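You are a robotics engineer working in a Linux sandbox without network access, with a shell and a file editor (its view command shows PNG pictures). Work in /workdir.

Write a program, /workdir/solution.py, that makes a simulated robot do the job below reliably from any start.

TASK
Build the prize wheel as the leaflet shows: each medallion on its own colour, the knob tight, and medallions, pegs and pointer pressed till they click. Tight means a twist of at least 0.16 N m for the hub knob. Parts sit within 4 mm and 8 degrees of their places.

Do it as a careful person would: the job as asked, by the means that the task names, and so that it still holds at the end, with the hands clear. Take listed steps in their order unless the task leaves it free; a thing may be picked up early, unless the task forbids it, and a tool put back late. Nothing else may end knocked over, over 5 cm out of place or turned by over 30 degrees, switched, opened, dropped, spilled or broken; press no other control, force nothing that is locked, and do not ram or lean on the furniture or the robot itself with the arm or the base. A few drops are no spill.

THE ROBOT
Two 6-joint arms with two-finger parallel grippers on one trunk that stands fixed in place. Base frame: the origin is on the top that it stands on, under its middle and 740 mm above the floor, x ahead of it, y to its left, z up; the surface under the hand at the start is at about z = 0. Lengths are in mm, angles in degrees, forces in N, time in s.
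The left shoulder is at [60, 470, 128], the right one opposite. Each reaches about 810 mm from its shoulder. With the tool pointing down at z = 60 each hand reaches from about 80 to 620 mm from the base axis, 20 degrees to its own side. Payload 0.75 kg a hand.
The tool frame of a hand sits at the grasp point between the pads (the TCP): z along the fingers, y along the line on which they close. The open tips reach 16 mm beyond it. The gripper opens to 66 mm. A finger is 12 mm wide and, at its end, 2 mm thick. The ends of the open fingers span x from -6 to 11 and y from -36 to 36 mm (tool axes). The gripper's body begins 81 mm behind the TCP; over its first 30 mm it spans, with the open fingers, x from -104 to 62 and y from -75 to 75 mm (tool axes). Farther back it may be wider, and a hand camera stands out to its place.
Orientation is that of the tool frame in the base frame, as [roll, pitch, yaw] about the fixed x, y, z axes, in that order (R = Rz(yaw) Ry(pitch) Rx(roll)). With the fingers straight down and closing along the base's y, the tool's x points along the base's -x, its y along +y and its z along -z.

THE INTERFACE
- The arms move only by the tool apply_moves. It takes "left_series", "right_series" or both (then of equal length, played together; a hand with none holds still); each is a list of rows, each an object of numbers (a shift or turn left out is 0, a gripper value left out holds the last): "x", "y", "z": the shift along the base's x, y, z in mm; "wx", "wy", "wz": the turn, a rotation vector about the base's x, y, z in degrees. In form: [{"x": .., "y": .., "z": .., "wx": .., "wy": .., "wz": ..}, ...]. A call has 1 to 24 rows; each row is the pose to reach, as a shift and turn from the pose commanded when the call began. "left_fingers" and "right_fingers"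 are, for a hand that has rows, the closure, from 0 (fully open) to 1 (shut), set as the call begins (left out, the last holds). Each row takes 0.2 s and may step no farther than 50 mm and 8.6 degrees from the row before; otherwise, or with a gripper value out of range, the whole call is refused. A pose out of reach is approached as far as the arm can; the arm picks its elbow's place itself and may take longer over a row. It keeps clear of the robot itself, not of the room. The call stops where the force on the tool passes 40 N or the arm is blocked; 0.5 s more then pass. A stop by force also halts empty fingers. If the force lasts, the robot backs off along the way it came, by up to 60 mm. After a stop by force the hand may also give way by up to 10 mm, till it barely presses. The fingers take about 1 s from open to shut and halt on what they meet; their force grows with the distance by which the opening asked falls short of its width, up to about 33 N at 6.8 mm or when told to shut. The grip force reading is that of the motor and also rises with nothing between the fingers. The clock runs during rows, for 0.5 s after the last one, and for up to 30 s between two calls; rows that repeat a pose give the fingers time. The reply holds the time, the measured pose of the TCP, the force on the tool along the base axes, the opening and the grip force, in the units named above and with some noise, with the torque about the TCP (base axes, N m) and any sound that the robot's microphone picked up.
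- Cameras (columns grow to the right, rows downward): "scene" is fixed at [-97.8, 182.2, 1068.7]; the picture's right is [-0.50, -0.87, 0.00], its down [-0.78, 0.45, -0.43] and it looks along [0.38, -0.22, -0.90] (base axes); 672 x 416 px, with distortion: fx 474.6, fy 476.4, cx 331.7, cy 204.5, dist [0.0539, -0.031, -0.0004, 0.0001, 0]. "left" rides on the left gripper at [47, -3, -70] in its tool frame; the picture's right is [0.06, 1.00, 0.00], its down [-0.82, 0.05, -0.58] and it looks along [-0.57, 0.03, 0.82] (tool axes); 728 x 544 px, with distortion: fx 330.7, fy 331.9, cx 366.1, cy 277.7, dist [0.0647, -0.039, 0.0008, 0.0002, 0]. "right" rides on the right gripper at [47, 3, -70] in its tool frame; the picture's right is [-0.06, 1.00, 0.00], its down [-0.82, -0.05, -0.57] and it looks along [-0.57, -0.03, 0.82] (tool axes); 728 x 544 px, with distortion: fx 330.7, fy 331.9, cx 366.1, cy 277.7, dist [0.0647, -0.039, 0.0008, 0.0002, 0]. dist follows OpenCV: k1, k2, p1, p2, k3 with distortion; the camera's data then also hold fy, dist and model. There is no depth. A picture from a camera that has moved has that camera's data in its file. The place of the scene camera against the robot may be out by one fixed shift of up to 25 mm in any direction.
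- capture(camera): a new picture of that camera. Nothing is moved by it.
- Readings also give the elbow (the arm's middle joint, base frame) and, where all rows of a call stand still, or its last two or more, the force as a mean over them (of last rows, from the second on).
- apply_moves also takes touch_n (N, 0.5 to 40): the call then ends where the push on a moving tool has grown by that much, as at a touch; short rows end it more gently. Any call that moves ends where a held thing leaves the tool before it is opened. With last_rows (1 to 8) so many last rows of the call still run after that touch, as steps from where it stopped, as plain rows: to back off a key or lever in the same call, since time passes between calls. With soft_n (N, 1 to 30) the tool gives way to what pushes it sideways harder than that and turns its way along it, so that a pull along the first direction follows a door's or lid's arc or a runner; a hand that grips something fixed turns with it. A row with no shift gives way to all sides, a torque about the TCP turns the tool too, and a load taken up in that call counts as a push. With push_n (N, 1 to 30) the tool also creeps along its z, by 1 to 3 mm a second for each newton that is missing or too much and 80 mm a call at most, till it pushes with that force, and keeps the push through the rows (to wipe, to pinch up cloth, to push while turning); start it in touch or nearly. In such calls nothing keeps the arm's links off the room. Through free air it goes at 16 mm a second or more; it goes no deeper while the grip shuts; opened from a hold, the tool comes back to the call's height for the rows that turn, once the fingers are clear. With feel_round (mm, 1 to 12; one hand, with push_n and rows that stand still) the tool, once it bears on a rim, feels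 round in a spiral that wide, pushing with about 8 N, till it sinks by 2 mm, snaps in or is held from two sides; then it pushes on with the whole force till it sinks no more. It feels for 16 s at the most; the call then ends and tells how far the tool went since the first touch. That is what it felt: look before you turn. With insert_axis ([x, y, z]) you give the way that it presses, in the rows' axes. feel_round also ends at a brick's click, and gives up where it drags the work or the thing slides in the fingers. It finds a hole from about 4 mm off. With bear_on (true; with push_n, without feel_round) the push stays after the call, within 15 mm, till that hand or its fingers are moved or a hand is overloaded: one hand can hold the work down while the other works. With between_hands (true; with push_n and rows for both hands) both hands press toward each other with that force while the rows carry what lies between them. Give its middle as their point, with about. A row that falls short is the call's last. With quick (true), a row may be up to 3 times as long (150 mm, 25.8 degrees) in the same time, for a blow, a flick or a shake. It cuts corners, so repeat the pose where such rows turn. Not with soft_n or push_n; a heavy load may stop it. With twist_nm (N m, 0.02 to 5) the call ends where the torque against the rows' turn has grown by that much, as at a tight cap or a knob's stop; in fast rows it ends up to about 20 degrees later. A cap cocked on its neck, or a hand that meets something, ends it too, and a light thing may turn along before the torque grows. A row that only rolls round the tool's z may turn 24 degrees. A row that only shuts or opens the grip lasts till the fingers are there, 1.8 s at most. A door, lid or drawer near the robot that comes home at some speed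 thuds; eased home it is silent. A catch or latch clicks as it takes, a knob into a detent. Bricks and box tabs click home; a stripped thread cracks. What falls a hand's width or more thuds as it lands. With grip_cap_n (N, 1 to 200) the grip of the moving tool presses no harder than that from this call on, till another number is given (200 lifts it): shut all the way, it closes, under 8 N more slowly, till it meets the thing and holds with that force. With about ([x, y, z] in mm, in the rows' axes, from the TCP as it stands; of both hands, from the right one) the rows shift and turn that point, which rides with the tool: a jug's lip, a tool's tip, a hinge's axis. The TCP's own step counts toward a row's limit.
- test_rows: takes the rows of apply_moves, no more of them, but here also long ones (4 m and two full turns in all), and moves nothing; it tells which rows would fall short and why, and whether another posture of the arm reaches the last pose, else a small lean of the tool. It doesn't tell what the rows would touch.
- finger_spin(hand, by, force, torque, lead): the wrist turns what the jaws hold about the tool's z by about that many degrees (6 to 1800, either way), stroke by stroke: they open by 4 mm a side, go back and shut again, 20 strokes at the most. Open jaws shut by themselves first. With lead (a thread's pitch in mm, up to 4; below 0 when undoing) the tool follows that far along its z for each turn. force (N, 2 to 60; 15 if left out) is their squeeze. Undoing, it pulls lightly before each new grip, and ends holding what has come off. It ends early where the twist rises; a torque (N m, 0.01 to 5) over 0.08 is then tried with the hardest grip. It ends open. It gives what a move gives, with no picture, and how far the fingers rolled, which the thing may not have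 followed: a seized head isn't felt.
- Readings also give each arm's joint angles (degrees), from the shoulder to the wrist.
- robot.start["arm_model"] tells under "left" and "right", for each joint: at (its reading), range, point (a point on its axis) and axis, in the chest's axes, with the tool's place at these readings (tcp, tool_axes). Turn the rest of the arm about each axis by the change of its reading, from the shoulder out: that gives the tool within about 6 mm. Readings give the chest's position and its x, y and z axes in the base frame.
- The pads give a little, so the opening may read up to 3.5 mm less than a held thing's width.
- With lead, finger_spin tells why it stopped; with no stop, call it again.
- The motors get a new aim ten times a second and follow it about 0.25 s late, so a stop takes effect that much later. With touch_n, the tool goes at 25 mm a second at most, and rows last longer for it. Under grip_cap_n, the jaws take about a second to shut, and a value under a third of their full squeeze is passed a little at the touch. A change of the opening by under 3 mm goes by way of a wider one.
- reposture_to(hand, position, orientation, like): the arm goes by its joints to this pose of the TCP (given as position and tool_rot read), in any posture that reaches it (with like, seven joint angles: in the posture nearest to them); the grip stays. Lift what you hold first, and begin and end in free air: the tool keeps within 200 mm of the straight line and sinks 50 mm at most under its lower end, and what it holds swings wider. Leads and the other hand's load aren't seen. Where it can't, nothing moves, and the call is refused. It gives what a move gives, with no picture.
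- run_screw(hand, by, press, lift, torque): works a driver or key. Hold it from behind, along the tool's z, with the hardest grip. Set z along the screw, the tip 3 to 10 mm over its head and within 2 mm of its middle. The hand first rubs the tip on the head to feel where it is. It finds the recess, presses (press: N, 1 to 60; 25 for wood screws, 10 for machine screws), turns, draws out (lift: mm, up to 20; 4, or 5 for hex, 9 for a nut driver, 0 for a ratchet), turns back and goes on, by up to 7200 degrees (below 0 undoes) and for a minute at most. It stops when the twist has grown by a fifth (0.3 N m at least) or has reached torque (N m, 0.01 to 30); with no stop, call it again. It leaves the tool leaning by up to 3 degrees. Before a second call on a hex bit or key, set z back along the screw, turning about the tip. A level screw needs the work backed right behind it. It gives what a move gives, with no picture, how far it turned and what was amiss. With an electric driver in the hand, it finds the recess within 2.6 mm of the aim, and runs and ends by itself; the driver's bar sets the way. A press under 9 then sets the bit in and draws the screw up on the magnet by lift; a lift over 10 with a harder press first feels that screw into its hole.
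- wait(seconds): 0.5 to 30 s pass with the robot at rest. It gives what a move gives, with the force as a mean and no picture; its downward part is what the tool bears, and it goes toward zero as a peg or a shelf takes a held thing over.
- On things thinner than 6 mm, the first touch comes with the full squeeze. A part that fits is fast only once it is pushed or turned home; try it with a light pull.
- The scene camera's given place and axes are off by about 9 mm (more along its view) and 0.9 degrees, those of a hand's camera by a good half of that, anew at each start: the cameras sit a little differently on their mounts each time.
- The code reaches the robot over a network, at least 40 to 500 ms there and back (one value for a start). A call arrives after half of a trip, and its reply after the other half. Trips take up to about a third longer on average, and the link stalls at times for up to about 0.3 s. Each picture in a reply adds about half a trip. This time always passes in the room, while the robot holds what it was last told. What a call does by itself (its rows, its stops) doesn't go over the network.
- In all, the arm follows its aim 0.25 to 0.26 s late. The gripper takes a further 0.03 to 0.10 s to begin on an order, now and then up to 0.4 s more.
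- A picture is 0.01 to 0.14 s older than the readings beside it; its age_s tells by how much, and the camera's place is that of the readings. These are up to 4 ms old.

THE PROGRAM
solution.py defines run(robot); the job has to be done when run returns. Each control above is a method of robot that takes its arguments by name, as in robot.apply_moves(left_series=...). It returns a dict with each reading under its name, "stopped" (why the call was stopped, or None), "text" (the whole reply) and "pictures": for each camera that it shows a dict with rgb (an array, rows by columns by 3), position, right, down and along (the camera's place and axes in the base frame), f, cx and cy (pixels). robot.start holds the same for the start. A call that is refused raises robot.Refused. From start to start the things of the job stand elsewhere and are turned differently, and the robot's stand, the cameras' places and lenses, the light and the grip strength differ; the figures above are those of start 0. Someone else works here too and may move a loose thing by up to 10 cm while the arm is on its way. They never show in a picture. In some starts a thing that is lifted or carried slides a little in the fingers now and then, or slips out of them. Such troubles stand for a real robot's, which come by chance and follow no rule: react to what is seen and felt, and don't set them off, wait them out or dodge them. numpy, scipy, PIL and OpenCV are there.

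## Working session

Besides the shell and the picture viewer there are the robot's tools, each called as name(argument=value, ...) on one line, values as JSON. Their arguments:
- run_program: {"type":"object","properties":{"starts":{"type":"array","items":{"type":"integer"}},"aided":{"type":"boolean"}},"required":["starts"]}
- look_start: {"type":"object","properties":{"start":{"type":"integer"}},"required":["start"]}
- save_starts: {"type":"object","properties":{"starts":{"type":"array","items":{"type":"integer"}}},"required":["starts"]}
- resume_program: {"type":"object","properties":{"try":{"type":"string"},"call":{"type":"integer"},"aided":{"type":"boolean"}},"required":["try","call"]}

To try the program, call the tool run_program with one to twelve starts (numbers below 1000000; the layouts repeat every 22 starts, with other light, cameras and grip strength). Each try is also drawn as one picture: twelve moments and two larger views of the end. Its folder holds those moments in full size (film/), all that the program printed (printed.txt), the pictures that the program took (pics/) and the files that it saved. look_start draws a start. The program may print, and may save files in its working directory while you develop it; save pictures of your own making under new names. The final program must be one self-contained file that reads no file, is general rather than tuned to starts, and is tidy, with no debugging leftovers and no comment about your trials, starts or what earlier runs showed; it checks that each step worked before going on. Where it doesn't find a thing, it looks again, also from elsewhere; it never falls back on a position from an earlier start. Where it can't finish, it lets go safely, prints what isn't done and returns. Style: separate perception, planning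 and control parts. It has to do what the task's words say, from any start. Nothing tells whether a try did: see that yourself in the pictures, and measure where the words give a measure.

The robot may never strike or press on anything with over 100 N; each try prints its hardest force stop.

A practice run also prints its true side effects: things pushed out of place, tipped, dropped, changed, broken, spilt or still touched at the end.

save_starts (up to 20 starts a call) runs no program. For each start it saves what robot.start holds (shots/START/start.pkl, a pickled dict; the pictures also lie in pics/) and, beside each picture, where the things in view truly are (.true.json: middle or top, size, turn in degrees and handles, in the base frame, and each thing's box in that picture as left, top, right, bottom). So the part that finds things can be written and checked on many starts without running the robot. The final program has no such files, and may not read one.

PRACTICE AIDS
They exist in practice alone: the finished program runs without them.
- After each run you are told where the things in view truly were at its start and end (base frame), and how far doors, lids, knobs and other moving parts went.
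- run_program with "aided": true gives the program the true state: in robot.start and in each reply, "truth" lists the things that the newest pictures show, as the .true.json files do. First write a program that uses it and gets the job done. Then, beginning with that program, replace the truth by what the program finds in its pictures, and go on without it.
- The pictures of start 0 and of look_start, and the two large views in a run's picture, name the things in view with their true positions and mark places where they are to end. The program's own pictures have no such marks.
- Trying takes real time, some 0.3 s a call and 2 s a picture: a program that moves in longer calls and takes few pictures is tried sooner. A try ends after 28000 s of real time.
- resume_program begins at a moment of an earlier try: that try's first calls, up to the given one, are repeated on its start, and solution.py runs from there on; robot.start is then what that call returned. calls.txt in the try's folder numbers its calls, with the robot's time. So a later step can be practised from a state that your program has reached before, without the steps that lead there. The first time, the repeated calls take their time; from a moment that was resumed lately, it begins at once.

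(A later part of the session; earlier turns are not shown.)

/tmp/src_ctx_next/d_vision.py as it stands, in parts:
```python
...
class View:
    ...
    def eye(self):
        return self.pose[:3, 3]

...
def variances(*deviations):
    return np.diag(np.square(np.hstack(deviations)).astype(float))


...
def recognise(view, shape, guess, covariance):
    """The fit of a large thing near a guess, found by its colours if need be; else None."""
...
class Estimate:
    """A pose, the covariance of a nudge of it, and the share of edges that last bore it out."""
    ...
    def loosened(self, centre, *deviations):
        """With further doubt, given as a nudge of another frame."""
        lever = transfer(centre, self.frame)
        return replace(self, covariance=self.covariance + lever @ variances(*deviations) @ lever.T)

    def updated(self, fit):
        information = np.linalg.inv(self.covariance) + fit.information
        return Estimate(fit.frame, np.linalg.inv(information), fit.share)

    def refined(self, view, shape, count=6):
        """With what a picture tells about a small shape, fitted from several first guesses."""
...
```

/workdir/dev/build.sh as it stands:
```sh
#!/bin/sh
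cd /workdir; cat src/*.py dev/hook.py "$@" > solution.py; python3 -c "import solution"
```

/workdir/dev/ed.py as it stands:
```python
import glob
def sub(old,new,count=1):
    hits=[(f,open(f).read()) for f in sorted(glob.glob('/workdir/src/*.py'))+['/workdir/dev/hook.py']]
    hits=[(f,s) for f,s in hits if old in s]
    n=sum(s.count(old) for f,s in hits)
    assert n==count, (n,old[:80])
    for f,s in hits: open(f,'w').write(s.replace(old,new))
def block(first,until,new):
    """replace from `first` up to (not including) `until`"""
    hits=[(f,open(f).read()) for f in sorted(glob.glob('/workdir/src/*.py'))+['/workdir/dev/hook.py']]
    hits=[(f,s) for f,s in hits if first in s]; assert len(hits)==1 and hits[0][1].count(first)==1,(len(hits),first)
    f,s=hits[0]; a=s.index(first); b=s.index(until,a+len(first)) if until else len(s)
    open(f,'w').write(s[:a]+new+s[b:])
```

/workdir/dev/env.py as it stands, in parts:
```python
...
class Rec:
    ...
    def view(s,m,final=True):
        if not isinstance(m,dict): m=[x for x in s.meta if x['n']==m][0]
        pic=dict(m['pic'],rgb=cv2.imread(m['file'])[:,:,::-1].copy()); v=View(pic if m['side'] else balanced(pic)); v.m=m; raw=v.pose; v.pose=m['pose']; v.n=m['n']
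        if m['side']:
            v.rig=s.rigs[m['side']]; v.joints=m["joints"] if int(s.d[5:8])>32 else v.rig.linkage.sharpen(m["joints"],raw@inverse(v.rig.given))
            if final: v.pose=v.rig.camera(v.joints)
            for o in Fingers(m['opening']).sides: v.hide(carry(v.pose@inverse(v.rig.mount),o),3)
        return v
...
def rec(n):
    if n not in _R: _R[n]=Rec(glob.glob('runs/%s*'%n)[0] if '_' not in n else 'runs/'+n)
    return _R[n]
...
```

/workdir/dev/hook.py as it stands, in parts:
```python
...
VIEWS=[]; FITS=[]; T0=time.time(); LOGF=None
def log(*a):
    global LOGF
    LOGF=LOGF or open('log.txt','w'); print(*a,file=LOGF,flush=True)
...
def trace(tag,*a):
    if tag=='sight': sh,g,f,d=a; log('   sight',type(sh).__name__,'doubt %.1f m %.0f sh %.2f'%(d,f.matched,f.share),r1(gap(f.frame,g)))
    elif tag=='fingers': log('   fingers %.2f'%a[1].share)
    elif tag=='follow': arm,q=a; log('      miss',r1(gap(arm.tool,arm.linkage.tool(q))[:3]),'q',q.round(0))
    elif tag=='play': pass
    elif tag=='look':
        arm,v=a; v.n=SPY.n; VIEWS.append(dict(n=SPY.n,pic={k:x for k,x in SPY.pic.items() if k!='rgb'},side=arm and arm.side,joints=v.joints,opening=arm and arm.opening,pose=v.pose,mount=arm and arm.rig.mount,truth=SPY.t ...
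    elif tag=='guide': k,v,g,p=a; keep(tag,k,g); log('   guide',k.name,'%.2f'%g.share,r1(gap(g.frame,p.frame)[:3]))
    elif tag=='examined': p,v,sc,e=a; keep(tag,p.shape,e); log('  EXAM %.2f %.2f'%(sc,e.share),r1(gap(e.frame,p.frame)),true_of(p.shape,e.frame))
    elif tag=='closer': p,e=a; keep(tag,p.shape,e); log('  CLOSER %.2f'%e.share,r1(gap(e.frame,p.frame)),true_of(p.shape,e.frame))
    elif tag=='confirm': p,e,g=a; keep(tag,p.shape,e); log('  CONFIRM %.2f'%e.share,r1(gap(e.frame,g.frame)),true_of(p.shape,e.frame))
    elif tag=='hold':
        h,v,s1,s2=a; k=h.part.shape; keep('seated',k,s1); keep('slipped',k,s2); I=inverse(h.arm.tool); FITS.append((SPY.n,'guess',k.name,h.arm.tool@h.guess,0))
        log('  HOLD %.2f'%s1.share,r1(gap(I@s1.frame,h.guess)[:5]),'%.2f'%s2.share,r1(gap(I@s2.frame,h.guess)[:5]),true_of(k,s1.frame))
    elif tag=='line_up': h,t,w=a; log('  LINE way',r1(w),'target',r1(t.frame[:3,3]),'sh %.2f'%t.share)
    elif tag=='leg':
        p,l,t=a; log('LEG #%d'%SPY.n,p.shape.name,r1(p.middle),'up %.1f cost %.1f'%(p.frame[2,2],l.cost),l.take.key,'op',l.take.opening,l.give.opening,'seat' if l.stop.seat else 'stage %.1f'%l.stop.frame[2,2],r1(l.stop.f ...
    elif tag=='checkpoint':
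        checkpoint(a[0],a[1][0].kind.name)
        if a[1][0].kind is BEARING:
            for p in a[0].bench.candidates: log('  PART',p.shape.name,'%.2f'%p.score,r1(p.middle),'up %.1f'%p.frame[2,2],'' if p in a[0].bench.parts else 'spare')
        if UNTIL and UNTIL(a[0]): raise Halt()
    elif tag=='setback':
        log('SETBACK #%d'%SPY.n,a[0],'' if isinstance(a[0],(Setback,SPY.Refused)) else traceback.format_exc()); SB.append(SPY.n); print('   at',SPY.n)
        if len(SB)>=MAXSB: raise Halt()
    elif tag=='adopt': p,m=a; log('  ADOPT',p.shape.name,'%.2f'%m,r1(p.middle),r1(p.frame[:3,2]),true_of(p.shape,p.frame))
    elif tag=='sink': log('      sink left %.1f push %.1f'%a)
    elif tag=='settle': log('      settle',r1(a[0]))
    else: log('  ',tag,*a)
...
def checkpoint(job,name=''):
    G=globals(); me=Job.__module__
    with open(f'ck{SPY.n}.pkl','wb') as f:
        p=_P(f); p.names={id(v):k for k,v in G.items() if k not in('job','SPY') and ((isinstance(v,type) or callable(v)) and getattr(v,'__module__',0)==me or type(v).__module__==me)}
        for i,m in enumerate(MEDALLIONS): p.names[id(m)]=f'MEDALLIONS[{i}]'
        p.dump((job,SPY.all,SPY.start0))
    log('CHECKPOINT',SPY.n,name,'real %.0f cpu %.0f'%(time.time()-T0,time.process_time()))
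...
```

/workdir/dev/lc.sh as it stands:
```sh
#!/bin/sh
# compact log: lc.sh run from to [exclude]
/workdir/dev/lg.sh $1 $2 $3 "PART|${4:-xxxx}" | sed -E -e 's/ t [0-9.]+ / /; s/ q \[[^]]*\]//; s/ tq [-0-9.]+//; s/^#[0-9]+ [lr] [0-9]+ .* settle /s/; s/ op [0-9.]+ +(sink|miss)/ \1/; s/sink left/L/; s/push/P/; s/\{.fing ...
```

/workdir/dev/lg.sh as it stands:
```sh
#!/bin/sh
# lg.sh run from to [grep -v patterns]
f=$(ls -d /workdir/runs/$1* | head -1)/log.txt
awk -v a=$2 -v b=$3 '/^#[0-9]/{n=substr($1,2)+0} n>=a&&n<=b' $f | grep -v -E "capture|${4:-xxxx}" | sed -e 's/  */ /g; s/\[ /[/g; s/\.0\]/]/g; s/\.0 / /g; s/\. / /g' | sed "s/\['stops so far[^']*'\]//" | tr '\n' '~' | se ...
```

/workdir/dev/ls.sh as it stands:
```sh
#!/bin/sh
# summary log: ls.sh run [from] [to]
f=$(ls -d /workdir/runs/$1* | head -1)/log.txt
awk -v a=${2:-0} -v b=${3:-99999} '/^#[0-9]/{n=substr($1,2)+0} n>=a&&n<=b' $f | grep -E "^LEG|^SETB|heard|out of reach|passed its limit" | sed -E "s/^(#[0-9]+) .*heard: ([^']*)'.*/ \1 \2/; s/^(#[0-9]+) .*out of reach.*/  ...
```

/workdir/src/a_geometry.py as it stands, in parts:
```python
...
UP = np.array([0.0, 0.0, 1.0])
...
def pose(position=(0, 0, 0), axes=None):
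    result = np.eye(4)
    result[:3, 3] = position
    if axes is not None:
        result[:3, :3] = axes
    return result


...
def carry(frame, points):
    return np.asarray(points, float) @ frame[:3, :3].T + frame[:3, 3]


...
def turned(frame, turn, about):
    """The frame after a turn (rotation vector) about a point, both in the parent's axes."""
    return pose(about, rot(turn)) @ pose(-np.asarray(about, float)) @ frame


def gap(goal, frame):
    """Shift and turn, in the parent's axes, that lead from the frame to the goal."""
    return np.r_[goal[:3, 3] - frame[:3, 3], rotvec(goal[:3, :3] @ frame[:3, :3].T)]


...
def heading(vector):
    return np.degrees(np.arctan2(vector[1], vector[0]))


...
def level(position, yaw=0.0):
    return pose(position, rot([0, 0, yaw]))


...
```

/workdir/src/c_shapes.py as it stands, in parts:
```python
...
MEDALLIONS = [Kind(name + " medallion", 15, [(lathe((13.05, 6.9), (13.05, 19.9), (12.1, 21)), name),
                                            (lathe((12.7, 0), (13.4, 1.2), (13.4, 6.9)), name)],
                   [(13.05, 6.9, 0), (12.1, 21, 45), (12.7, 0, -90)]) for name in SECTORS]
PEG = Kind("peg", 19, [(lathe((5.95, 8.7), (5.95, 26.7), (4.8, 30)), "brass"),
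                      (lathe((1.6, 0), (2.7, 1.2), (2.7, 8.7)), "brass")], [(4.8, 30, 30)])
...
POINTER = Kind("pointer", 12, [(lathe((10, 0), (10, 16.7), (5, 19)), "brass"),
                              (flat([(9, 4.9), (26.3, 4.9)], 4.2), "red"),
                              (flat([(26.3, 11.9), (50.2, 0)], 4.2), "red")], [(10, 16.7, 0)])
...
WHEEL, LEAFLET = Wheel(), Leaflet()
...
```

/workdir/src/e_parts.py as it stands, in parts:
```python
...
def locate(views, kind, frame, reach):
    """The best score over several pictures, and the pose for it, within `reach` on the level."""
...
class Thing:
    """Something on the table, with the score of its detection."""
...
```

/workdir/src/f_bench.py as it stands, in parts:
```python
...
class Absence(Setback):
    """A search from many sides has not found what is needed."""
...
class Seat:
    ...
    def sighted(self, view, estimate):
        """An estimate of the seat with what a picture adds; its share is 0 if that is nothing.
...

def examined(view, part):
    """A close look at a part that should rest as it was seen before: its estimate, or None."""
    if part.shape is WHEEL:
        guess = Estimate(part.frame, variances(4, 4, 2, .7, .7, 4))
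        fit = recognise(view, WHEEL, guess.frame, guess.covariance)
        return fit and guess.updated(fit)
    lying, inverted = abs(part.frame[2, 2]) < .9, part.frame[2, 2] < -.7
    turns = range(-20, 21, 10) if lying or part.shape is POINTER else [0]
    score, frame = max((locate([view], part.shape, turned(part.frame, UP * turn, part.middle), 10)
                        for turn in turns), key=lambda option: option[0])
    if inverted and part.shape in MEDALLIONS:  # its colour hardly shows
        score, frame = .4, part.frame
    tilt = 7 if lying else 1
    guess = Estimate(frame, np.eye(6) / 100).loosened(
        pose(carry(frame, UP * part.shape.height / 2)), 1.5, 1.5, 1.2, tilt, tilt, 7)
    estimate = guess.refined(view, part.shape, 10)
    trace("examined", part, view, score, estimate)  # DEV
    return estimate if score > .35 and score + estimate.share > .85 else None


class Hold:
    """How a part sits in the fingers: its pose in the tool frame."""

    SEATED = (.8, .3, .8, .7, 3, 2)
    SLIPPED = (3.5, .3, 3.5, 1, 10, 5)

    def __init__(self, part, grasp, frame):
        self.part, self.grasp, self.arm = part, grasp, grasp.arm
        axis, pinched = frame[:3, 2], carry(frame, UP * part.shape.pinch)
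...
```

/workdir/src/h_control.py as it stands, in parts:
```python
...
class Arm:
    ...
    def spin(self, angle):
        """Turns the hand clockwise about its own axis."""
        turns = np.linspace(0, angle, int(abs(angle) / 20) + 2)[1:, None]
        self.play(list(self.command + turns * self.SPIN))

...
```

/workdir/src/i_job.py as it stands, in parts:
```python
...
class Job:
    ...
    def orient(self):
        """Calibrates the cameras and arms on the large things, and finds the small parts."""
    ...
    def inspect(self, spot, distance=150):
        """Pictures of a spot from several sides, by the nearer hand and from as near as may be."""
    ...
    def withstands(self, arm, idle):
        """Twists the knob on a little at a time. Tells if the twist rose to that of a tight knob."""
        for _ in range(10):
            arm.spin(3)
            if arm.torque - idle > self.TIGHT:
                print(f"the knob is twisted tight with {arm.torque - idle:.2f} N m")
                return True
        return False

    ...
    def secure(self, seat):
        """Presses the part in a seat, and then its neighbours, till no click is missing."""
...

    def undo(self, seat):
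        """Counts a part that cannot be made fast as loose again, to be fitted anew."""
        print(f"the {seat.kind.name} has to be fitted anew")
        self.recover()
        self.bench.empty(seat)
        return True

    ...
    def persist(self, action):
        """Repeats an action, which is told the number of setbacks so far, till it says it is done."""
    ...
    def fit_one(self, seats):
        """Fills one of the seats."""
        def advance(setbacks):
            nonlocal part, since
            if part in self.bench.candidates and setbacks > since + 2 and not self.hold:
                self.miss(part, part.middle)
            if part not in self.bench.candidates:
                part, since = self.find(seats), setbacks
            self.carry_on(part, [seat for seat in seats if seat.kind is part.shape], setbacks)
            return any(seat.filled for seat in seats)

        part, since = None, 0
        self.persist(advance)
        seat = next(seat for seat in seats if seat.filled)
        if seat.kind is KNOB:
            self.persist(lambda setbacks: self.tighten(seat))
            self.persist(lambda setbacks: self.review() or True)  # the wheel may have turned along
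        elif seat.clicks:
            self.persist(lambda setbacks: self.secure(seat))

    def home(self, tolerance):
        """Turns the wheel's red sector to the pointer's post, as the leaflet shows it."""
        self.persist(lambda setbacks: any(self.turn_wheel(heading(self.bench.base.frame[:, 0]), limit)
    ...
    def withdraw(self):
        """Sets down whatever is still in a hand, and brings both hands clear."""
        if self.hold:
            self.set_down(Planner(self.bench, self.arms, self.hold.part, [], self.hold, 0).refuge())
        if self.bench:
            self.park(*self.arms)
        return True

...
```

```bash
cd /workdir && dev/lc.sh 054_start225 641 795 "sight|guide" | sed -E 's/ target.*//; s/ s\[[^]]*\]//g; s/ f \[[^]]*\]//' | grep -v "^#[0-9]* [lr] [0-9]* go *$" | grep -v "^#[0-9]* [lr] [12] \[" | cut -c1-140
```

```text
CHECKPOINT 641 peg real 1525 cpu 122
LEG #641 peg [400.8 -45.1 6] up 0 cost 5.6 ('right', 80, 0) op 34 34 stage 0 [95 -15 5.9] turn 0
 EXAM 0.62 0.53 [1 -1.2 -0.2 0.9 -0.3 -8.4] ERR [-0.3 3.9 -0.5] tilt 90/90
 CLOSER 0.49 [0.2 0.2 -0.2 1.7 0.8 0.2] ERR [-0.1 4.1 -1.2] tilt 92/90 L 5.6 P -3.9
#651 r 4 [400 -60.7 22.2] L 3.2 P 1.7
#652 r 4 [400 -60.6 22.2] L 3.2 P 2.5 sink left 3.2 push 2.5
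#653 r 1 F1.0} [406.2 -62.1 22.6] op 10.6 
 HOLD 0.50 [0.9 -0.2 0.4 0 1.7] 0.60 [1.3 0.1 -8.2 -0.1 35.1] ERR [-1.5 0.7 1.4] tilt 92/92
SETBACK #658 the peg has swivelled in the hand 
LEG #660 peg [399.9 -45.9 4.8] up -0 cost 7.3 ('right', 80, 0) op 34 19 stage 0 [110 0 5.9] turn 0
 HOLD 0.58 [-0.1 -0.1 0.5 0 -1.2] 0.59 [-5.4 -0.5 -13.4 0.5 56.4] ERR [-1.6 -0.3 0.9] tilt 84/130
#664 r 4 go L 9.5 P -4.1
#666 r 4 [116.9 15.5 31.9] L 7.1 P 1.6
#668 r 4 F0.71} [117 15.7 32] op 18.6 
LEG #669 peg [110 15 6] up 0 cost 5.4 ('left', -40, 0) op 19 34 stage 1 [125 45 0] turn 0
#672 l 24 F0.71} [212.1 67.2 145.4] op 19.4 
 EXAM 0.59 0.58 [-2.2 9 -2.7 3.6 -1.2 -5.6] ERR [1.3 0.9 -1.8] tilt 86/90
SETBACK #675 the peg lies otherwise than it seemed to 
LEG #677 peg [109.3 23.9 4.2] up 0.1 cost 10.2 ('left', 50, 0) op 19 34 stage 1 [110 -15 0] turn 0
#678 l 24 [265.5 462.6 229] op 19.4 
 EXAM 0.59 0.45 [0.5 2.7 -0.1 -1 -0.2 2.5] ERR [1.1 3.7 -2.2] tilt 87/90
 CLOSER 0.41 [0.1 0.3 -0.3 -0.1 0 -0.7] ERR [1.4 3.9 -2.4] tilt 87/90 L 3.6 P -4.4
#688 l 4 [116.8 39 15.7] L 1.6 P 0.3
#689 l 4 [116.9 38.6 15.7] L 1.6 P 1.4
#690 l 4 [117.1 38.5 15.6] L 1.5 P 2.3
#691 l 1 F1.0} [120.2 38.9 14.3] op 10.6 
#694 l 24 [114.4 -8.9 111] op 10.6 
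 HOLD 0.44 [-0.4 0.2 0.1 -0.1 -1] 0.58 [7.4 -0.8 -12.4 1.5 60.6] ERR [-0.8 2.5 -1.4] tilt 0/178
SETBACK #697 the peg has swivelled in the hand 
LEG #699 peg [109.4 26.9 3.6] up 0 cost 11.1 ('left', 50, 0) op 19 19 stage 0 [117.5 58 5.9] turn 0
 HOLD 0.55 [-0 0.1 0.3 -0.1 -0.7] 0.65 [-14.3 -0.5 -15.7 1.3 73.8] ERR [-2.7 5.6 -5.8] tilt 90/144
#703 l 4 go L 9.7 P -4.3
#705 l 4 [133.4 44.8 28.8] L 4.6 P 1.8
#707 l 4 F0.71} [131.9 43.9 29.3] op 18.6 
 inspect [108 22 0.] 4
 inspect [125 45 0.] 4
 ADOPT peg 0.76 [134.5 32.2 5.9] [-0.7 0.7 0] ERR [-0.5 1.2 -0.1] tilt 89/90
LEG #735 peg [134.5 32.2 5.9] up 0 cost 8.7 ('left', 100, 0) op 25 19 stage 0 [117.5 58 5.9] turn 0
#738 l 24 F0.62} [233.3 242.7 255.7] op 24.6 
 EXAM 0.78 0.77 [1.4 1.7 1 -5.4 -4.9 1.5] ERR [0.8 2.5 -0.9] tilt 97/90
 CLOSER 0.75 [-0.1 0.3 -0.1 -0.3 1 -0.2] ERR [0.7 2.9 -0.9] tilt 96/90 L 5.1 P -4.5
#745 l 4 [131.3 36.7 18.1] L -0.1 P -0.5
#746 l 1 F1.0} [131.8 37.7 17.2] op 10.4 
#749 l 24 [117.1 154 235.2] op 10.4 
 HOLD 0.77 [-0.2 -0 0.4 -0 -1.6] 0.78 [-0.4 0 1.5 -0.1 -3.1] ERR [0 3.8 -0.8] tilt 88/84
#753 l 5 go L 8.9 P -4.1
#755 l 4 [131.4 39.2 18.8] L 2.4 P -0.3
#756 l 4 [131.5 39.1 18.4] L 2 P 1.6
#757 l 4 [131.7 39 18.4] L 2 P 2.4
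#759 l 4 F0.71} [128.7 37 19.7] op 19.2 
LEG #760 peg [125 45 6] up 0 cost 4.4 ('right', -40, 0) op 34 34 stage 1 [125 45 0] turn 0
#763 r 24 F0.48} [235.7 -49.7 131.6] op 33.5 
 EXAM 0.59 0.77 [-11.3 -2.8 2.1 0.5 0.5 -0.2] ERR [-4.4 5.1 1.9] tilt 90/90
SETBACK #766 the peg lies otherwise than it seemed to 
LEG #768 peg [113.6 42.1 7.9] up -0 cost 5.6 ('right', -40, 0) op 34 34 stage 1 [125 45 0] turn 0
#769 r 24 [258.4 -472.8 234.2] op 33.5 
#772 r 24 F0.48} [238.5 -62.3 140.7] op 33.5 
 EXAM 0.80 0.77 [0 0.6 0.1 -0.1 0.8 0.5] ERR [-4.2 5.8 1.9] tilt 91/90
 CLOSER 0.77 [0.4 -0.6 1.4 -1.2 1.3 -0] ERR [-3.8 5.2 3.4] tilt 90/90 L 2 P -4.6
#780 r 4 [123.2 33.1 26.4] L 0.3 P -0.3
#781 r 1 F1.0} [120.5 32.4 26.2] op 10.6 
#784 r 24 [130.8 33.9 71.2] op 10.6 
 HOLD 0.74 [-0 0 -0.3 -0 0.1] 0.74 [0.4 0 -0.9 0 0.3] ERR [-1.3 1.6 0.2] tilt 0/1
#788 r 5 go L 9.6 P -4.3
#790 r 4 [134.2 32.3 27] L 2.9 P 0.6
#791 r 4 [134.1 33 27.2] L 3.1 P 1.7
#793 r 4 F0.48} [134.2 32.9 27.3] op 33.5 
LEG #794 peg [125 45 15] up 1 cost 0.4 ('right', 20, 0) op 34 34 seat [225.6 101.5 43] turn 0
```

```bash
cd /workdir && cat > /tmp/e7.py <<'EOF'
exec(open('/workdir/dev/ed.py').read())
block('def examined(view, part):','class Hold:','''def examined(view, part):
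    """A close look at a part that should rest as it was seen before: its estimate, or None."""
    def fitted(start):
        score, frame = max((locate([view], kind, turned(start, UP * turn, part.middle), 10)
                            for turn in turns), key=lambda option: option[0])
        if start[2, 2] < -.7 and kind in MEDALLIONS:  # upside down, its colour hardly shows
            score, frame = .4, start
        guess = Estimate(frame, np.eye(6) / 100).loosened(
            pose(carry(frame, UP * kind.height / 2)), 1.5, 1.5, 1.2, tilt, tilt, 7)
        return score, guess.refined(view, kind, 10)

    kind, starts, lying = part.shape, [part.frame], abs(part.frame[2, 2]) < .9
    if kind is WHEEL:
        expected = Estimate(part.frame, variances(4, 4, 2, .7, .7, 4))
        fit = recognise(view, WHEEL, expected.frame, expected.covariance)
        return fit and expected.updated(fit)
    if kind is PEG and lying:  # from afar, its ends are easily confused
        starts.append(turned(part.frame, UP * 180, carry(part.frame, UP * kind.pinch)))
    turns, tilt = range(-20, 21, 10) if lying or kind is POINTER else [0], 7 if lying else 1
    score, estimate = max(map(fitted, starts), key=lambda option: option[0] / 3 + option[1].share)
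    trace("examined", part, view, score, estimate)  # DEV
    return estimate if score > .35 and score + estimate.share > .85 else None


''')
sub('''        for _ in range(10):
            arm.spin(3)''','''        for _ in range(15):
            arm.spin(2)''')
EOF
python3 /tmp/e7.py; cat > dev/an63.py <<'EOF'
exec(open('dev/env.py').read())
last=[]
def trace(t,*a):
    if t=='examined': last[:]=[a[2]]
for d in sorted(glob.glob('runs/05[234]_*'))[int(sys.argv[1])::2]:
    d=d[5:]; R=rec(d)
    for n,tag,name,fr,sh in R.D['fits']:
        if tag=='examined' and name=='peg' and abs(fr[2,2])<.9:
            v=R.view(n,False); out=[]
            for f in (fr,turned(fr,UP*180,carry(fr,UP*19))):
                sc,f=max((locate([v],PEG,turned(f,UP*t,Thing(PEG,f).middle),10) for t in range(-20,21,10)),key=lambda o:o[0])
                e=Estimate(f,np.eye(6)/100).loosened(pose(carry(f,UP*15)),1.5,1.5,1.2,7,7,7).refined(v,PEG,10); out.append((sc,e.share))
            e=examined(v,Thing(PEG,fr))
            print(d[:3],d[9:],n,'%.2f %.2f'%out[0],'| %.2f %.2f'%out[1],'FLIP' if e and e.frame[:3,2]@fr[:3,2]<0 else '')
EOF
python3 dev/an63.py 0 > /tmp/o0 & python3 dev/an63.py 1 > /tmp/o1; wait; cat /tmp/o0 /tmp/o1 | paste - -
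```

```text
053 103 741 0.74 0.78 | 0.60 0.59 	053 120 780 0.80 0.76 | 0.79 0.68 
053 142 1000 0.77 0.74 | 0.66 0.70 	053 559 1057 0.69 0.60 | 0.66 0.61 
053 559 1082 0.82 0.76 | 0.81 0.70 	054 225 646 0.61 0.55 | 0.75 0.73 FLIP
054 225 675 0.79 0.61 | 0.58 0.70 FLIP	054 225 683 0.59 0.47 | 0.80 0.76 FLIP
054 225 741 0.78 0.77 | 0.59 0.46 	054 225 766 0.80 0.77 | 0.80 0.73 
054 225 775 0.80 0.77 | 0.79 0.71 	054 225 825 0.75 0.80 | 0.60 0.56 
054 228 821 0.71 0.76 | 0.51 0.47 	054 232 718 0.83 0.78 | 0.69 0.55 
053 108 617 0.83 0.79 | 0.59 0.41 	053 108 645 0.72 0.76 | 0.49 0.40 
053 108 708 0.68 0.76 | 0.54 0.47 	053 131 814 0.67 0.48 | 0.61 0.51 FLIP
053 131 821 0.69 0.61 | 0.56 0.68 FLIP	053 131 856 0.71 0.74 | 0.48 0.41 
053 37 718 0.77 0.76 | 0.56 0.58 	053 6 704 0.82 0.73 | 0.58 0.59 
053 6 734 0.50 0.78 | 0.47 0.71 	053 6 785 0.83 0.79 | 0.66 0.50 
053 6 812 0.80 0.76 | 0.80 0.75 	054 221 674 0.79 0.75 | 0.69 0.47 
054 221 697 0.81 0.76 | 0.61 0.48 	054 221 754 0.75 0.78 | 0.57 0.47 
054 221 810 0.75 0.66 | 0.73 0.70 FLIP	054 227 870 0.80 0.77 | 0.75 0.74 
```

```bash
cd /workdir && cat > /tmp/e8.py <<'EOF'
exec(open('/workdir/dev/ed.py').read())
sub('''    kind, starts, lying = part.shape, [part.frame], abs(part.frame[2, 2]) < .9
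''','''    kind, lying = part.shape, abs(part.frame[2, 2]) < .9
''')
sub('''    if kind is PEG and lying:  # from afar, its ends are easily confused
        starts.append(turned(part.frame, UP * 180, carry(part.frame, UP * kind.pinch)))
''','')
sub('''    score, estimate = max(map(fitted, starts), key=lambda option: option[0] / 3 + option[1].share)
''','''    score, estimate = fitted(part.frame)
    if kind is PEG and lying:  # from afar, its ends are easily confused
        rival_score, rival = fitted(turned(part.frame, UP * 180, carry(part.frame, UP * kind.pinch)))
        if rival_score / 3 + rival.share > score / 3 + estimate.share + .06:
            score, estimate = rival_score, rival
''')
sub('''    def undo(self, seat):''','''    def check_aim(self, seat):
        """Measures from several sides how the pointer stands, and has it refitted if it is askew."""
        turns = []
        for view in self.inspect(carry(seat.frame, UP * POINTER.height)):
            target = seat.sighted(view, seat.expected())
            seen = target.loosened(target.frame, .5, .5, 1, .5, .5, 6).refined(view, POINTER, 12)
            trace("aim", round(target.share, 2), round(seen.share, 2), gap(seen.frame, target.frame))  # DEV
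            if seen.share > .5:
                turns.append(gap(seen.frame, target.frame)[5])
        trace("pointer", heading(seat.frame[:, 0]))  # DEV
        if not turns:
            raise Absence("the pointer is not to be seen on its post")
        print(f"the pointer is {abs(np.median(turns)):.1f} degrees off its place")
        return abs(np.median(turns)) < 6 or self.undo(seat)

    def undo(self, seat):''')
sub('''        elif seat.clicks:
            self.persist(lambda setbacks: self.secure(seat))
''','''        if seat.clicks:
            self.persist(lambda setbacks: self.secure(seat))
        if seat.kind is POINTER and seat.filled:
            self.persist(lambda setbacks: self.check_aim(seat))
''')
sub('''    elif tag=='adopt':''','''    elif tag=='pointer':
        r=SPY.r.capture(camera='scene'); SPY.n+=1; VIEWS.append(dict(n=SPY.n,side=None,truth=r.get('truth'))); log('  POINTER',a[0],[t for t in r.get('truth') or [] if 'pointer' in t['name']])
    elif tag=='adopt':''')
EOF
python3 /tmp/e8.py; grep CHECKPOINT runs/053_start131/log.txt | tail -3; cat dev/x13.py | head -50
```

```text
CHECKPOINT 909 spacer real 2068 cpu 200
CHECKPOINT 951 pointer real 2145 cpu 205
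CHECKPOINT 979 end real 2199 cpu 212
MAXSB=60
def drop(job,rng):
    arm=job.hold.arm; tool=arm.tool; goal=None; target=job.bench.base.frame[:3,3]
    for share in (.9,.6,.4,.2,.05):
        goal=goal if goal is not None else arm.linkage.solve(shifted(tool,(target-tool[:3,3])*[share,share,0]+UP*rng.uniform(40,70)),5)
    if goal is None: goal=arm.rest
    path=route(arm.linkage,arm.joints,goal,job.bench.space([job.hold.part]),np.vstack([hand_body(round(arm.opening)),job.hold.load]))
    k=rng.integers(0,max(len(path)*2//3,1))*(rng.random()<.7)
    if k: arm.follow(path[:k])
    log('DROP',SPY.n,job.hold.part.shape.name,r1(arm.tip)); print('DROP',job.hold.part.shape.name)
    arm.play([arm.command]*2,opening=min(arm.opening+8,66)); arm.follow(path[k:k+3]); arm.grip(); job.check_hold()
_main=main
def main(job):
    rng=np.random.default_rng(int(job.arms[0].readings[1]*1000)%1000); _pick=Job.pick
    B=VARIANT(job)
    left={SPACER:2,POINTER:4} if B else {BEARING:1,WHEEL:1,KNOB:1,**{MEDALLIONS[i]:1 for i in rng.permutation(6)[:4]}}
    def pick(self,part,grasp):
        _pick(self,part,grasp)
        if left.get(part.shape) and part.frame[2,2]>.9: left[part.shape]-=1; drop(self,rng)
    Job.pick=pick
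    global UNTIL
    UNTIL=lambda job: job.bench.due[0].kind is PEG
    if B:
        job.persist(lambda s: job.orient() or True); b=job.bench
        for step in b.steps[5:]: checkpoint(job); job.fit_one(step)
        job.withdraw()
    else: _main(job)
def VARIANT(job):
    w=[t for t in SPY.all if t['name']=='wheel base'][0]['centre']; return w[1]>70 and w[0]<330
```

```bash
cd /workdir && cat > dev/x14.py <<'EOF'
MAXSB=8
def main(job):
    job.persist(lambda s: job.orient() or True); b=job.bench
    for step in b.steps[:2]+[b.steps[5]]: checkpoint(job); job.fit_one(step)
    seat=b.seats[-1]; true=seat.place; _line=Job.line_up; wrong=[14*(1 if int(job.arms[0].readings[1]*1000)%2 else -1)]
    def line_up(self,leg,target,bias):
        if not wrong: return _line(self,leg,target,bias)
        h=self.hold; f=h.bringing; a=wrong.pop()
        h.bringing=lambda tool,t: f(tool,t@level((0,0,0),a))
        try: return _line(self,leg,target,bias)
        finally: del h.bringing
    Job.line_up=line_up
    for _ in range(3):
        if not seat.filled: checkpoint(job); job.fit_one([seat])
    job.withdraw(); print(job.unclicked)
EOF
dev/build.sh dev/x14.py
```

```text
(no output)
```

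run_program(starts=[131,233,234,236,237], aided=true)

```text
start 131: the program ran to its end; ended at 783 s after 371 calls; force stops 0; side effects: wheel pointer is still touched; picture: runs/055_start131/film.png
truly, at the start (base frame, mm): wheel base middle [213.0, 81.0, 45.0], turned -89.0 degrees; nylon bearing middle [-25.0, -268.0, 6.0], turned -136.0 degrees; prize wheel middle [240.0, 354.0, 20.0], turned -74.0 degrees; long spacer middle [365.0, -35.0, 29.0], turned 92.0 degrees; red medallion middle [221.0, -230.0, 15.0], turned -99.0 degrees; yellow medallion middle [200.0, -278.0, 15.0], turned 141.0 degrees; green medallion middle [175.0, -204.0, 15.0], turned -112.0 degrees; blue medallion middle [59.0, -237.0, 11.0], turned 6.0 degrees; white medallion middle [359.0, -93.0, 11.0], turned -11.0 degrees; hub knob middle [371.0, -212.0, 9.0], turned -77.0 degrees; black medallion middle [182.0, -405.0, 11.0], turned 94.0 degrees; brass peg middle [183.0, -152.0, 19.0], turned 106.0 degrees; brass peg middle [357.0, -283.0, 15.0], turned 137.0 degrees; brass peg middle [107.0, -79.0, 19.0], turned 3.0 degrees; brass peg middle [172.0, -127.0, 19.0], turned -2.0 degrees; brass peg middle [36.0, -352.0, 15.0], turned 39.0 degrees
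truly, at the end (base frame, mm): wheel base middle [169.0, 80.0, 45.0], turned -88.0 degrees; prize wheel middle [169.0, 100.0, 50.0], turned -118.0 degrees; long spacer middle [173.0, -22.0, 51.0], turned 109.0 degrees; red medallion middle [221.0, -230.0, 15.0], turned -99.0 degrees; yellow medallion middle [200.0, -278.0, 15.0], turned 141.0 degrees; green medallion middle [175.0, -204.0, 15.0], turned -112.0 degrees; blue medallion middle [59.0, -237.0, 11.0], turned 6.0 degrees; white medallion middle [359.0, -93.0, 11.0], turned -11.0 degrees; hub knob middle [371.0, -212.0, 9.0], turned -77.0 degrees; black medallion middle [182.0, -405.0, 11.0], turned 94.0 degrees; brass peg middle [183.0, -152.0, 19.0], turned 106.0 degrees; brass peg middle [357.0, -283.0, 15.0], turned 137.0 degrees; brass peg middle [107.0, -79.0, 19.0], turned 3.0 degrees; brass peg middle [172.0, -127.0, 19.0], turned -2.0 degrees; brass peg middle [36.0, -352.0, 15.0], turned 39.0 degrees; brass peg middle [353.0, -153.0, 15.0], turned 57.0 degrees
setback: something was moved during the calibration
   at 131
setback: the pointer has swivelled in the hand
   at 371
setback: no hand can take the pointer to its seat
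   at 371
setback: no hand can take the pointer to its seat
   at 371
setback: no hand can take the pointer to its seat
   at 371
setback: no hand can take the pointer to its seat
   at 371
setback: no hand can take the pointer to its seat
   at 371
setback: no hand can take the pointer to its seat
   at 371
HALTED
calls 371 real 824 robot 584 cpu 224 mem 314

start 233: the program ran to its end; ended at 584 s after 312 calls; force stops 0; side effects: none; picture: runs/055_start233/film.png
truly, at the start (base frame, mm): wheel base middle [258.0, 90.0, 45.0], turned -90.0 degrees; nylon bearing middle [31.0, -233.0, 6.0], turned 132.0 degrees; prize wheel middle [255.0, 389.0, 20.0], turned -80.0 degrees; long spacer middle [397.0, 150.0, 29.0], turned -8.0 degrees; red medallion middle [234.0, -431.0, 11.0], turned -96.0 degrees; yellow medallion middle [353.0, -129.0, 15.0], turned 178.0 degrees; green medallion middle [417.0, -389.0, 11.0], turned 164.0 degrees; blue medallion middle [409.0, -4.0, 11.0], turned -113.0 degrees; white medallion middle [201.0, -325.0, 15.0], turned -127.0 degrees; hub knob middle [297.0, -307.0, 13.0], turned 9.0 degrees; black medallion middle [399.0, 65.0, 11.0], turned 83.0 degrees; brass peg middle [125.0, -183.0, 15.0], turned 86.0 degrees; brass peg middle [178.0, -80.0, 19.0], turned -179.0 degrees; brass peg middle [88.0, -60.0, 15.0], turned -56.0 degrees; brass peg middle [289.0, -221.0, 19.0], turned -59.0 degrees; brass peg middle [416.0, -430.0, 15.0], turned -73.0 degrees
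truly, at the end (base frame, mm): wheel base middle [258.0, 90.0, 45.0], turned -90.0 degrees; prize wheel middle [258.0, 110.0, 50.0], turned -120.0 degrees; long spacer middle [258.0, -11.0, 51.0], turned -37.0 degrees; red medallion middle [234.0, -431.0, 11.0], turned -96.0 degrees; yellow medallion middle [353.0, -129.0, 15.0], turned 178.0 degrees; green medallion middle [417.0, -389.0, 11.0], turned 164.0 degrees; blue medallion middle [409.0, -4.0, 11.0], turned -113.0 degrees; white medallion middle [201.0, -325.0, 15.0], turned -127.0 degrees; hub knob middle [297.0, -307.0, 13.0], turned 9.0 degrees; black medallion middle [399.0, 65.0, 11.0], turned 83.0 degrees; brass peg middle [125.0, -183.0, 15.0], turned 86.0 degrees; brass peg middle [178.0, -80.0, 19.0], turned -179.0 degrees; brass peg middle [88.0, -60.0, 15.0], turned -56.0 degrees; brass peg middle [289.0, -221.0, 19.0], turned -59.0 degrees; brass peg middle [416.0, -430.0, 15.0], turned -73.0 degrees; brass peg middle [419.0, -289.0, 15.0], turned -153.0 degrees
the pointer is 0.0 degrees off its place
0
DONE
calls 312 real 575 robot 467 cpu 79 mem 337

start 234: the program ran to its end; ended at 663 s after 353 calls; force stops 0; side effects: none; picture: runs/055_start234/film.png
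truly, at the start (base frame, mm): wheel base middle [358.0, 40.0, 45.0], turned -90.0 degrees; nylon bearing middle [517.0, -359.0, 6.0], turned -107.0 degrees; prize wheel middle [354.0, 347.0, 20.0], turned -89.0 degrees; long spacer middle [425.0, -473.0, 29.0], turned 89.0 degrees; red medallion middle [386.0, -180.0, 15.0], turned -145.0 degrees; yellow medallion middle [204.0, -152.0, 11.0], turned -138.0 degrees; green medallion middle [390.0, -243.0, 15.0], turned -157.0 degrees; blue medallion middle [511.0, -266.0, 11.0], turned -100.0 degrees; white medallion middle [149.0, -351.0, 11.0], turned 7.0 degrees; hub knob middle [507.0, -490.0, 9.0], turned -72.0 degrees; black medallion middle [307.0, -311.0, 15.0], turned 66.0 degrees; brass peg middle [241.0, -270.0, 15.0], turned -37.0 degrees; brass peg middle [294.0, -459.0, 15.0], turned -177.0 degrees; brass peg middle [208.0, -100.0, 15.0], turned 36.0 degrees; brass peg middle [201.0, -259.0, 15.0], turned -32.0 degrees; brass peg middle [432.0, -107.0, 15.0], turned -38.0 degrees
truly, at the end (base frame, mm): wheel base middle [358.0, 40.0, 45.0], turned -90.0 degrees; prize wheel middle [358.0, 59.0, 50.0], turned -135.0 degrees; long spacer middle [357.0, -62.0, 51.0], turned 149.0 degrees; red medallion middle [386.0, -180.0, 15.0], turned -145.0 degrees; yellow medallion middle [204.0, -152.0, 11.0], turned -138.0 degrees; green medallion middle [390.0, -243.0, 15.0], turned -157.0 degrees; blue medallion middle [511.0, -266.0, 11.0], turned -100.0 degrees; white medallion middle [149.0, -351.0, 11.0], turned 7.0 degrees; hub knob middle [507.0, -490.0, 9.0], turned -72.0 degrees; black medallion middle [307.0, -311.0, 15.0], turned 66.0 degrees; brass peg middle [241.0, -270.0, 15.0], turned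 -37.0 degrees; brass peg middle [294.0, -459.0, 15.0], turned -177.0 degrees; brass peg middle [208.0, -100.0, 15.0], turned 36.0 degrees; brass peg middle [201.0, -259.0, 15.0], turned -32.0 degrees; brass peg middle [432.0, -107.0, 15.0], turned -38.0 degrees; brass peg middle [319.0, -367.0, 19.0], turned 56.0 degrees
setback: the bearing is not where it was seen
   at 178
the pointer is 14.4 degrees off its place
the pointer has to be fitted anew
setback: the pointer lies otherwise than it seemed to
   at 316
the pointer is 0.2 degrees off its place
0
DONE
calls 353 real 656 robot 510 cpu 110 mem 336

start 236: the program ran to its end; ended at 580 s after 302 calls; force stops 0; side effects: none; picture: runs/055_start236/film.png
truly, at the start (base frame, mm): wheel base middle [308.0, 88.0, 45.0], turned -89.0 degrees; nylon bearing middle [208.0, -393.0, 6.0], turned 113.0 degrees; prize wheel middle [308.0, 388.0, 20.0], turned -84.0 degrees; long spacer middle [137.0, -254.0, 29.0], turned -46.0 degrees; red medallion middle [113.0, -304.0, 11.0], turned -3.0 degrees; yellow medallion middle [271.0, -105.0, 15.0], turned -27.0 degrees; green medallion middle [77.0, -215.0, 11.0], turned 175.0 degrees; blue medallion middle [142.0, -103.0, 11.0], turned 90.0 degrees; white medallion middle [465.0, -146.0, 11.0], turned 52.0 degrees; hub knob middle [324.0, -208.0, 13.0], turned 171.0 degrees; black medallion middle [462.0, -248.0, 11.0], turned -41.0 degrees; brass peg middle [171.0, -107.0, 6.0], turned 89.0 degrees; brass peg middle [272.0, -429.0, 15.0], turned -76.0 degrees; brass peg middle [356.0, -259.0, 19.0], turned 126.0 degrees; brass peg middle [439.0, -36.0, 15.0], turned 36.0 degrees; brass peg middle [440.0, -310.0, 15.0], turned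 116.0 degrees
truly, at the end (base frame, mm): wheel base middle [308.0, 88.0, 45.0], turned -89.0 degrees; prize wheel middle [308.0, 108.0, 50.0], turned -119.0 degrees; long spacer middle [310.0, -14.0, 51.0], turned -61.0 degrees; red medallion middle [113.0, -304.0, 11.0], turned -3.0 degrees; yellow medallion middle [271.0, -105.0, 15.0], turned -27.0 degrees; green medallion middle [77.0, -215.0, 11.0], turned 175.0 degrees; blue medallion middle [142.0, -103.0, 11.0], turned 90.0 degrees; white medallion middle [465.0, -146.0, 11.0], turned 52.0 degrees; hub knob middle [324.0, -208.0, 13.0], turned 171.0 degrees; black medallion middle [462.0, -248.0, 11.0], turned -41.0 degrees; brass peg middle [171.0, -107.0, 6.0], turned 89.0 degrees; brass peg middle [272.0, -429.0, 15.0], turned -76.0 degrees; brass peg middle [356.0, -259.0, 19.0], turned 126.0 degrees; brass peg middle [439.0, -36.0, 15.0], turned 36.0 degrees; brass peg middle [440.0, -310.0, 15.0], turned 116.0 degrees; brass peg middle [388.0, -77.0, 19.0], turned 129.0 degrees
the pointer is 12.5 degrees off its place
the pointer has to be fitted anew
the pointer is 0.5 degrees off its place
0
DONE
calls 302 real 575 robot 462 cpu 79 mem 313

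start 237: the program ran to its end; ended at 580 s after 303 calls; force stops 0; side effects: none; picture: runs/055_start237/film.png
truly, at the start (base frame, mm): wheel base middle [358.0, 40.0, 45.0], turned -90.0 degrees; nylon bearing middle [506.0, -298.0, 6.0], turned -10.0 degrees; prize wheel middle [394.0, 309.0, 20.0], turned -75.0 degrees; long spacer middle [502.0, -417.0, 29.0], turned 66.0 degrees; red medallion middle [307.0, -271.0, 15.0], turned 38.0 degrees; yellow medallion middle [187.0, -270.0, 11.0], turned -111.0 degrees; green medallion middle [516.0, -138.0, 11.0], turned -52.0 degrees; blue medallion middle [266.0, -219.0, 15.0], turned -113.0 degrees; white medallion middle [179.0, -93.0, 11.0], turned 10.0 degrees; hub knob middle [380.0, -494.0, 9.0], turned 133.0 degrees; black medallion middle [339.0, -347.0, 15.0], turned 50.0 degrees; brass peg middle [445.0, -106.0, 15.0], turned 100.0 degrees; brass peg middle [202.0, -152.0, 15.0], turned 63.0 degrees; brass peg middle [208.0, -428.0, 15.0], turned -8.0 degrees; brass peg middle [300.0, -353.0, 19.0], turned -68.0 degrees; brass peg middle [515.0, -55.0, 15.0], turned 62.0 degrees
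truly, at the end (base frame, mm): wheel base middle [358.0, 40.0, 45.0], turned -90.0 degrees; prize wheel middle [358.0, 60.0, 50.0], turned -104.0 degrees; long spacer middle [358.0, -63.0, 51.0], turned 128.0 degrees; red medallion middle [307.0, -271.0, 15.0], turned 38.0 degrees; yellow medallion middle [187.0, -270.0, 11.0], turned -111.0 degrees; green medallion middle [516.0, -138.0, 11.0], turned -52.0 degrees; blue medallion middle [266.0, -219.0, 15.0], turned -113.0 degrees; white medallion middle [179.0, -93.0, 11.0], turned 10.0 degrees; hub knob middle [380.0, -494.0, 9.0], turned 133.0 degrees; black medallion middle [339.0, -347.0, 15.0], turned 50.0 degrees; brass peg middle [445.0, -106.0, 15.0], turned 100.0 degrees; brass peg middle [202.0, -152.0, 15.0], turned 63.0 degrees; brass peg middle [208.0, -428.0, 15.0], turned -8.0 degrees; brass peg middle [300.0, -353.0, 19.0], turned -68.0 degrees; brass peg middle [515.0, -55.0, 15.0], turned 62.0 degrees; brass peg middle [515.0, -374.0, 15.0], turned 152.0 degrees
the pointer is 14.0 degrees off its place
the pointer has to be fitted anew
the pointer is 0.8 degrees off its place
0
DONE
calls 303 real 554 robot 442 cpu 82 mem 315
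```

```bash
cd /workdir && dev/lc.sh 055_start131 335 372 "sight" | sed -E 's/ f \[[^]]*\]//' | grep -v "^#[0-9]* [lr] [0-9]* go *$" | cut -c1-200 | head -30; grep -E "^#(3[4-7][0-9]) capture" runs/055_start131/log.txt | tr '\n' ' '; dev/ls.sh 055_start233 200; grep -h -E "  aim|POINTER" runs/055_start23[34]/log.txt | cut -c1-140
```

```text
s[-0.1 -0.3 0.7]
 CLOSER 0.70 [0.1 0.4 -0.6 -0.1 0.1 -1.5] ERR [2 4.3 -1.6] tilt 0/0
#337 r 1 F1.0} [367.6 -37.5 54.4] op 16.9 
#338 r 2 [367.7 -37.5 54.5] op 16.9 
#340 r 6 go s[0.2 -1.1 -1]
 HOLD 0.76 [-0.4 -0 0.2 -0 0] 0.76 [-0.5 0 0.7 0 0.4] ERR [2.5 1.6 -0.2] tilt 0/1 guide post 0.72 [0.1 -1.8 -0.7] LINE way [0 -3.2 -26.9] target [174.3 -19.4 20.9] sh 0.72
#343 r 3 go s[-0.5 0.5 0.3]
 HOLD 0.70 [-0.4 0 -0 -0 -0.1] 0.70 [-0.4 0 0.1 0 0.1] ERR [2 2.1 0.3] tilt 1/1 guide post 0.76 [0.1 0.2 -0] LINE way [0.5 -0 -0.2] target [174.2 -19 21.1] sh 0.76 L 16.2 P -4.4
#346 r 4 [177.4 -25.4 144.3] L 7.4 P 1.1
#347 r 4 [177.8 -25.1 139.3] L 2.3 P 0.6
#348 r 4 [177.7 -25.4 134.7] L -2.3 P -1.2
#350 r 4 [176.9 -25.1 77.7] L 2.2 P 1.7
#351 r 4 [176.9 -25.1 77.7] L 2.2 P 3.3
#352 r 2 [176.9 -25.1 77.6] op 16.9 
#353 r 4 F0.39} [177 -25 77.8] op 40 
 CONFIRM 0.71 [-0.1 0.1 -0 -0.1 -0.2 -0.1] ERR [1.2 3.2 -1] tilt 0/0
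CHECKPOINT 355 real 662 cpu 92
LEG #355 pointer [-6.9 -143.9 9.5] up 1 cost 0.6 ('right', 20, 330) op 42 42 seat [174.1 -19.4 80] turn 0
#358 r 19 go s[1.3 -0.1 -1.2]
 EXAM 0.78 0.79 [-0.4 1.6 -0 0.2 0.1 -6.4] ERR [3 2.3 -0.5] tilt 0/0
#361 r 5 go s[-1.6 2.1 0.4] s[1.3 -1 -0.1] s[-0 -1 -0.4]
 CLOSER 0.78 [-0.1 0.2 0.4 -0.1 0.1 -0.1] 
#366 r 1 F1.0} [-0.7 -146.3 25.8] op 19.1 
#367 r 2 [-0.8 -146.4 25.8] op 19.1 
#369 r 20 go s[1.6 -2 -0.9]
 HOLD 0.53 [0.6 -0.1 -0.4 0.2 1] 0.65 [3.4 1.3 -4.8 -4 56.3] ERR [3.8 2.8 -0.3] tilt 1/1 guide spacer 0.67 [1.1 -2.6 -0.3]
SETBACK #371 the pointer has swivelled in the hand 
SETBACK #371 no hand can take the pointer to its seat 
SETBACK #371 no hand can take the pointer to its seat 
SETBACK #371 no hand can take the pointer to its seat 
#342 capture right #345 capture right #355 capture right #357 capture scene #360 capture right #365 capture right #371 capture right #220 spacer [399 151 29] up 1 cost 0 (l 10, 0) seat [261 -10 22]
#254 pointer [424 -184 9] up 1 cost 0 (r 10, 270) seat [261 -10 80] #287 snap #288 pop #296 snap
   aim 0.48 0.69 [ 0.34 -0.32 -0.44  0.11  0.07  0.46]
   aim 0.66 0.79 [ 0.11 -0.24 -0.8   0.23 -0.04 -0.07]
   aim 0.61 0.81 [-0.17 -0.62 -1.49  0.16 -0.13 -0.33]
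   aim 0.44 0.8 [ 0.21 -0.68 -0.45  0.14 -0.14  0.04]
  POINTER 90.25287439395782 []
   aim 0.61 0.81 [ 0.56 -0.51 -0.3   0.13 -0.02 13.94]
   aim 0.49 0.81 [ 0.02 -0.36 -0.29  0.08  0.07 14.99]
   aim 0.64 0.72 [-0.02  0.02  0.12  0.23  0.04 14.89]
   aim 0.63 0.81 [ 0.06 -0.33 -0.88  0.17  0.05 12.73]
  POINTER 90.30887267562525 []
   aim 0.61 0.81 [-0.01 -1.29 -0.1   0.22 -0.04  0.23]
   aim 0.53 0.81 [ 0.35 -0.19 -0.38  0.09  0.05 -0.84]
   aim 0.62 0.8 [ 0.41 -0.21 -0.55  0.26  0.02 -0.22]
   aim 0.6 0.79 [ 0.32 -1.01 -1.28  0.28  0.12 -0.25]
  POINTER 90.24310332444259 []
```

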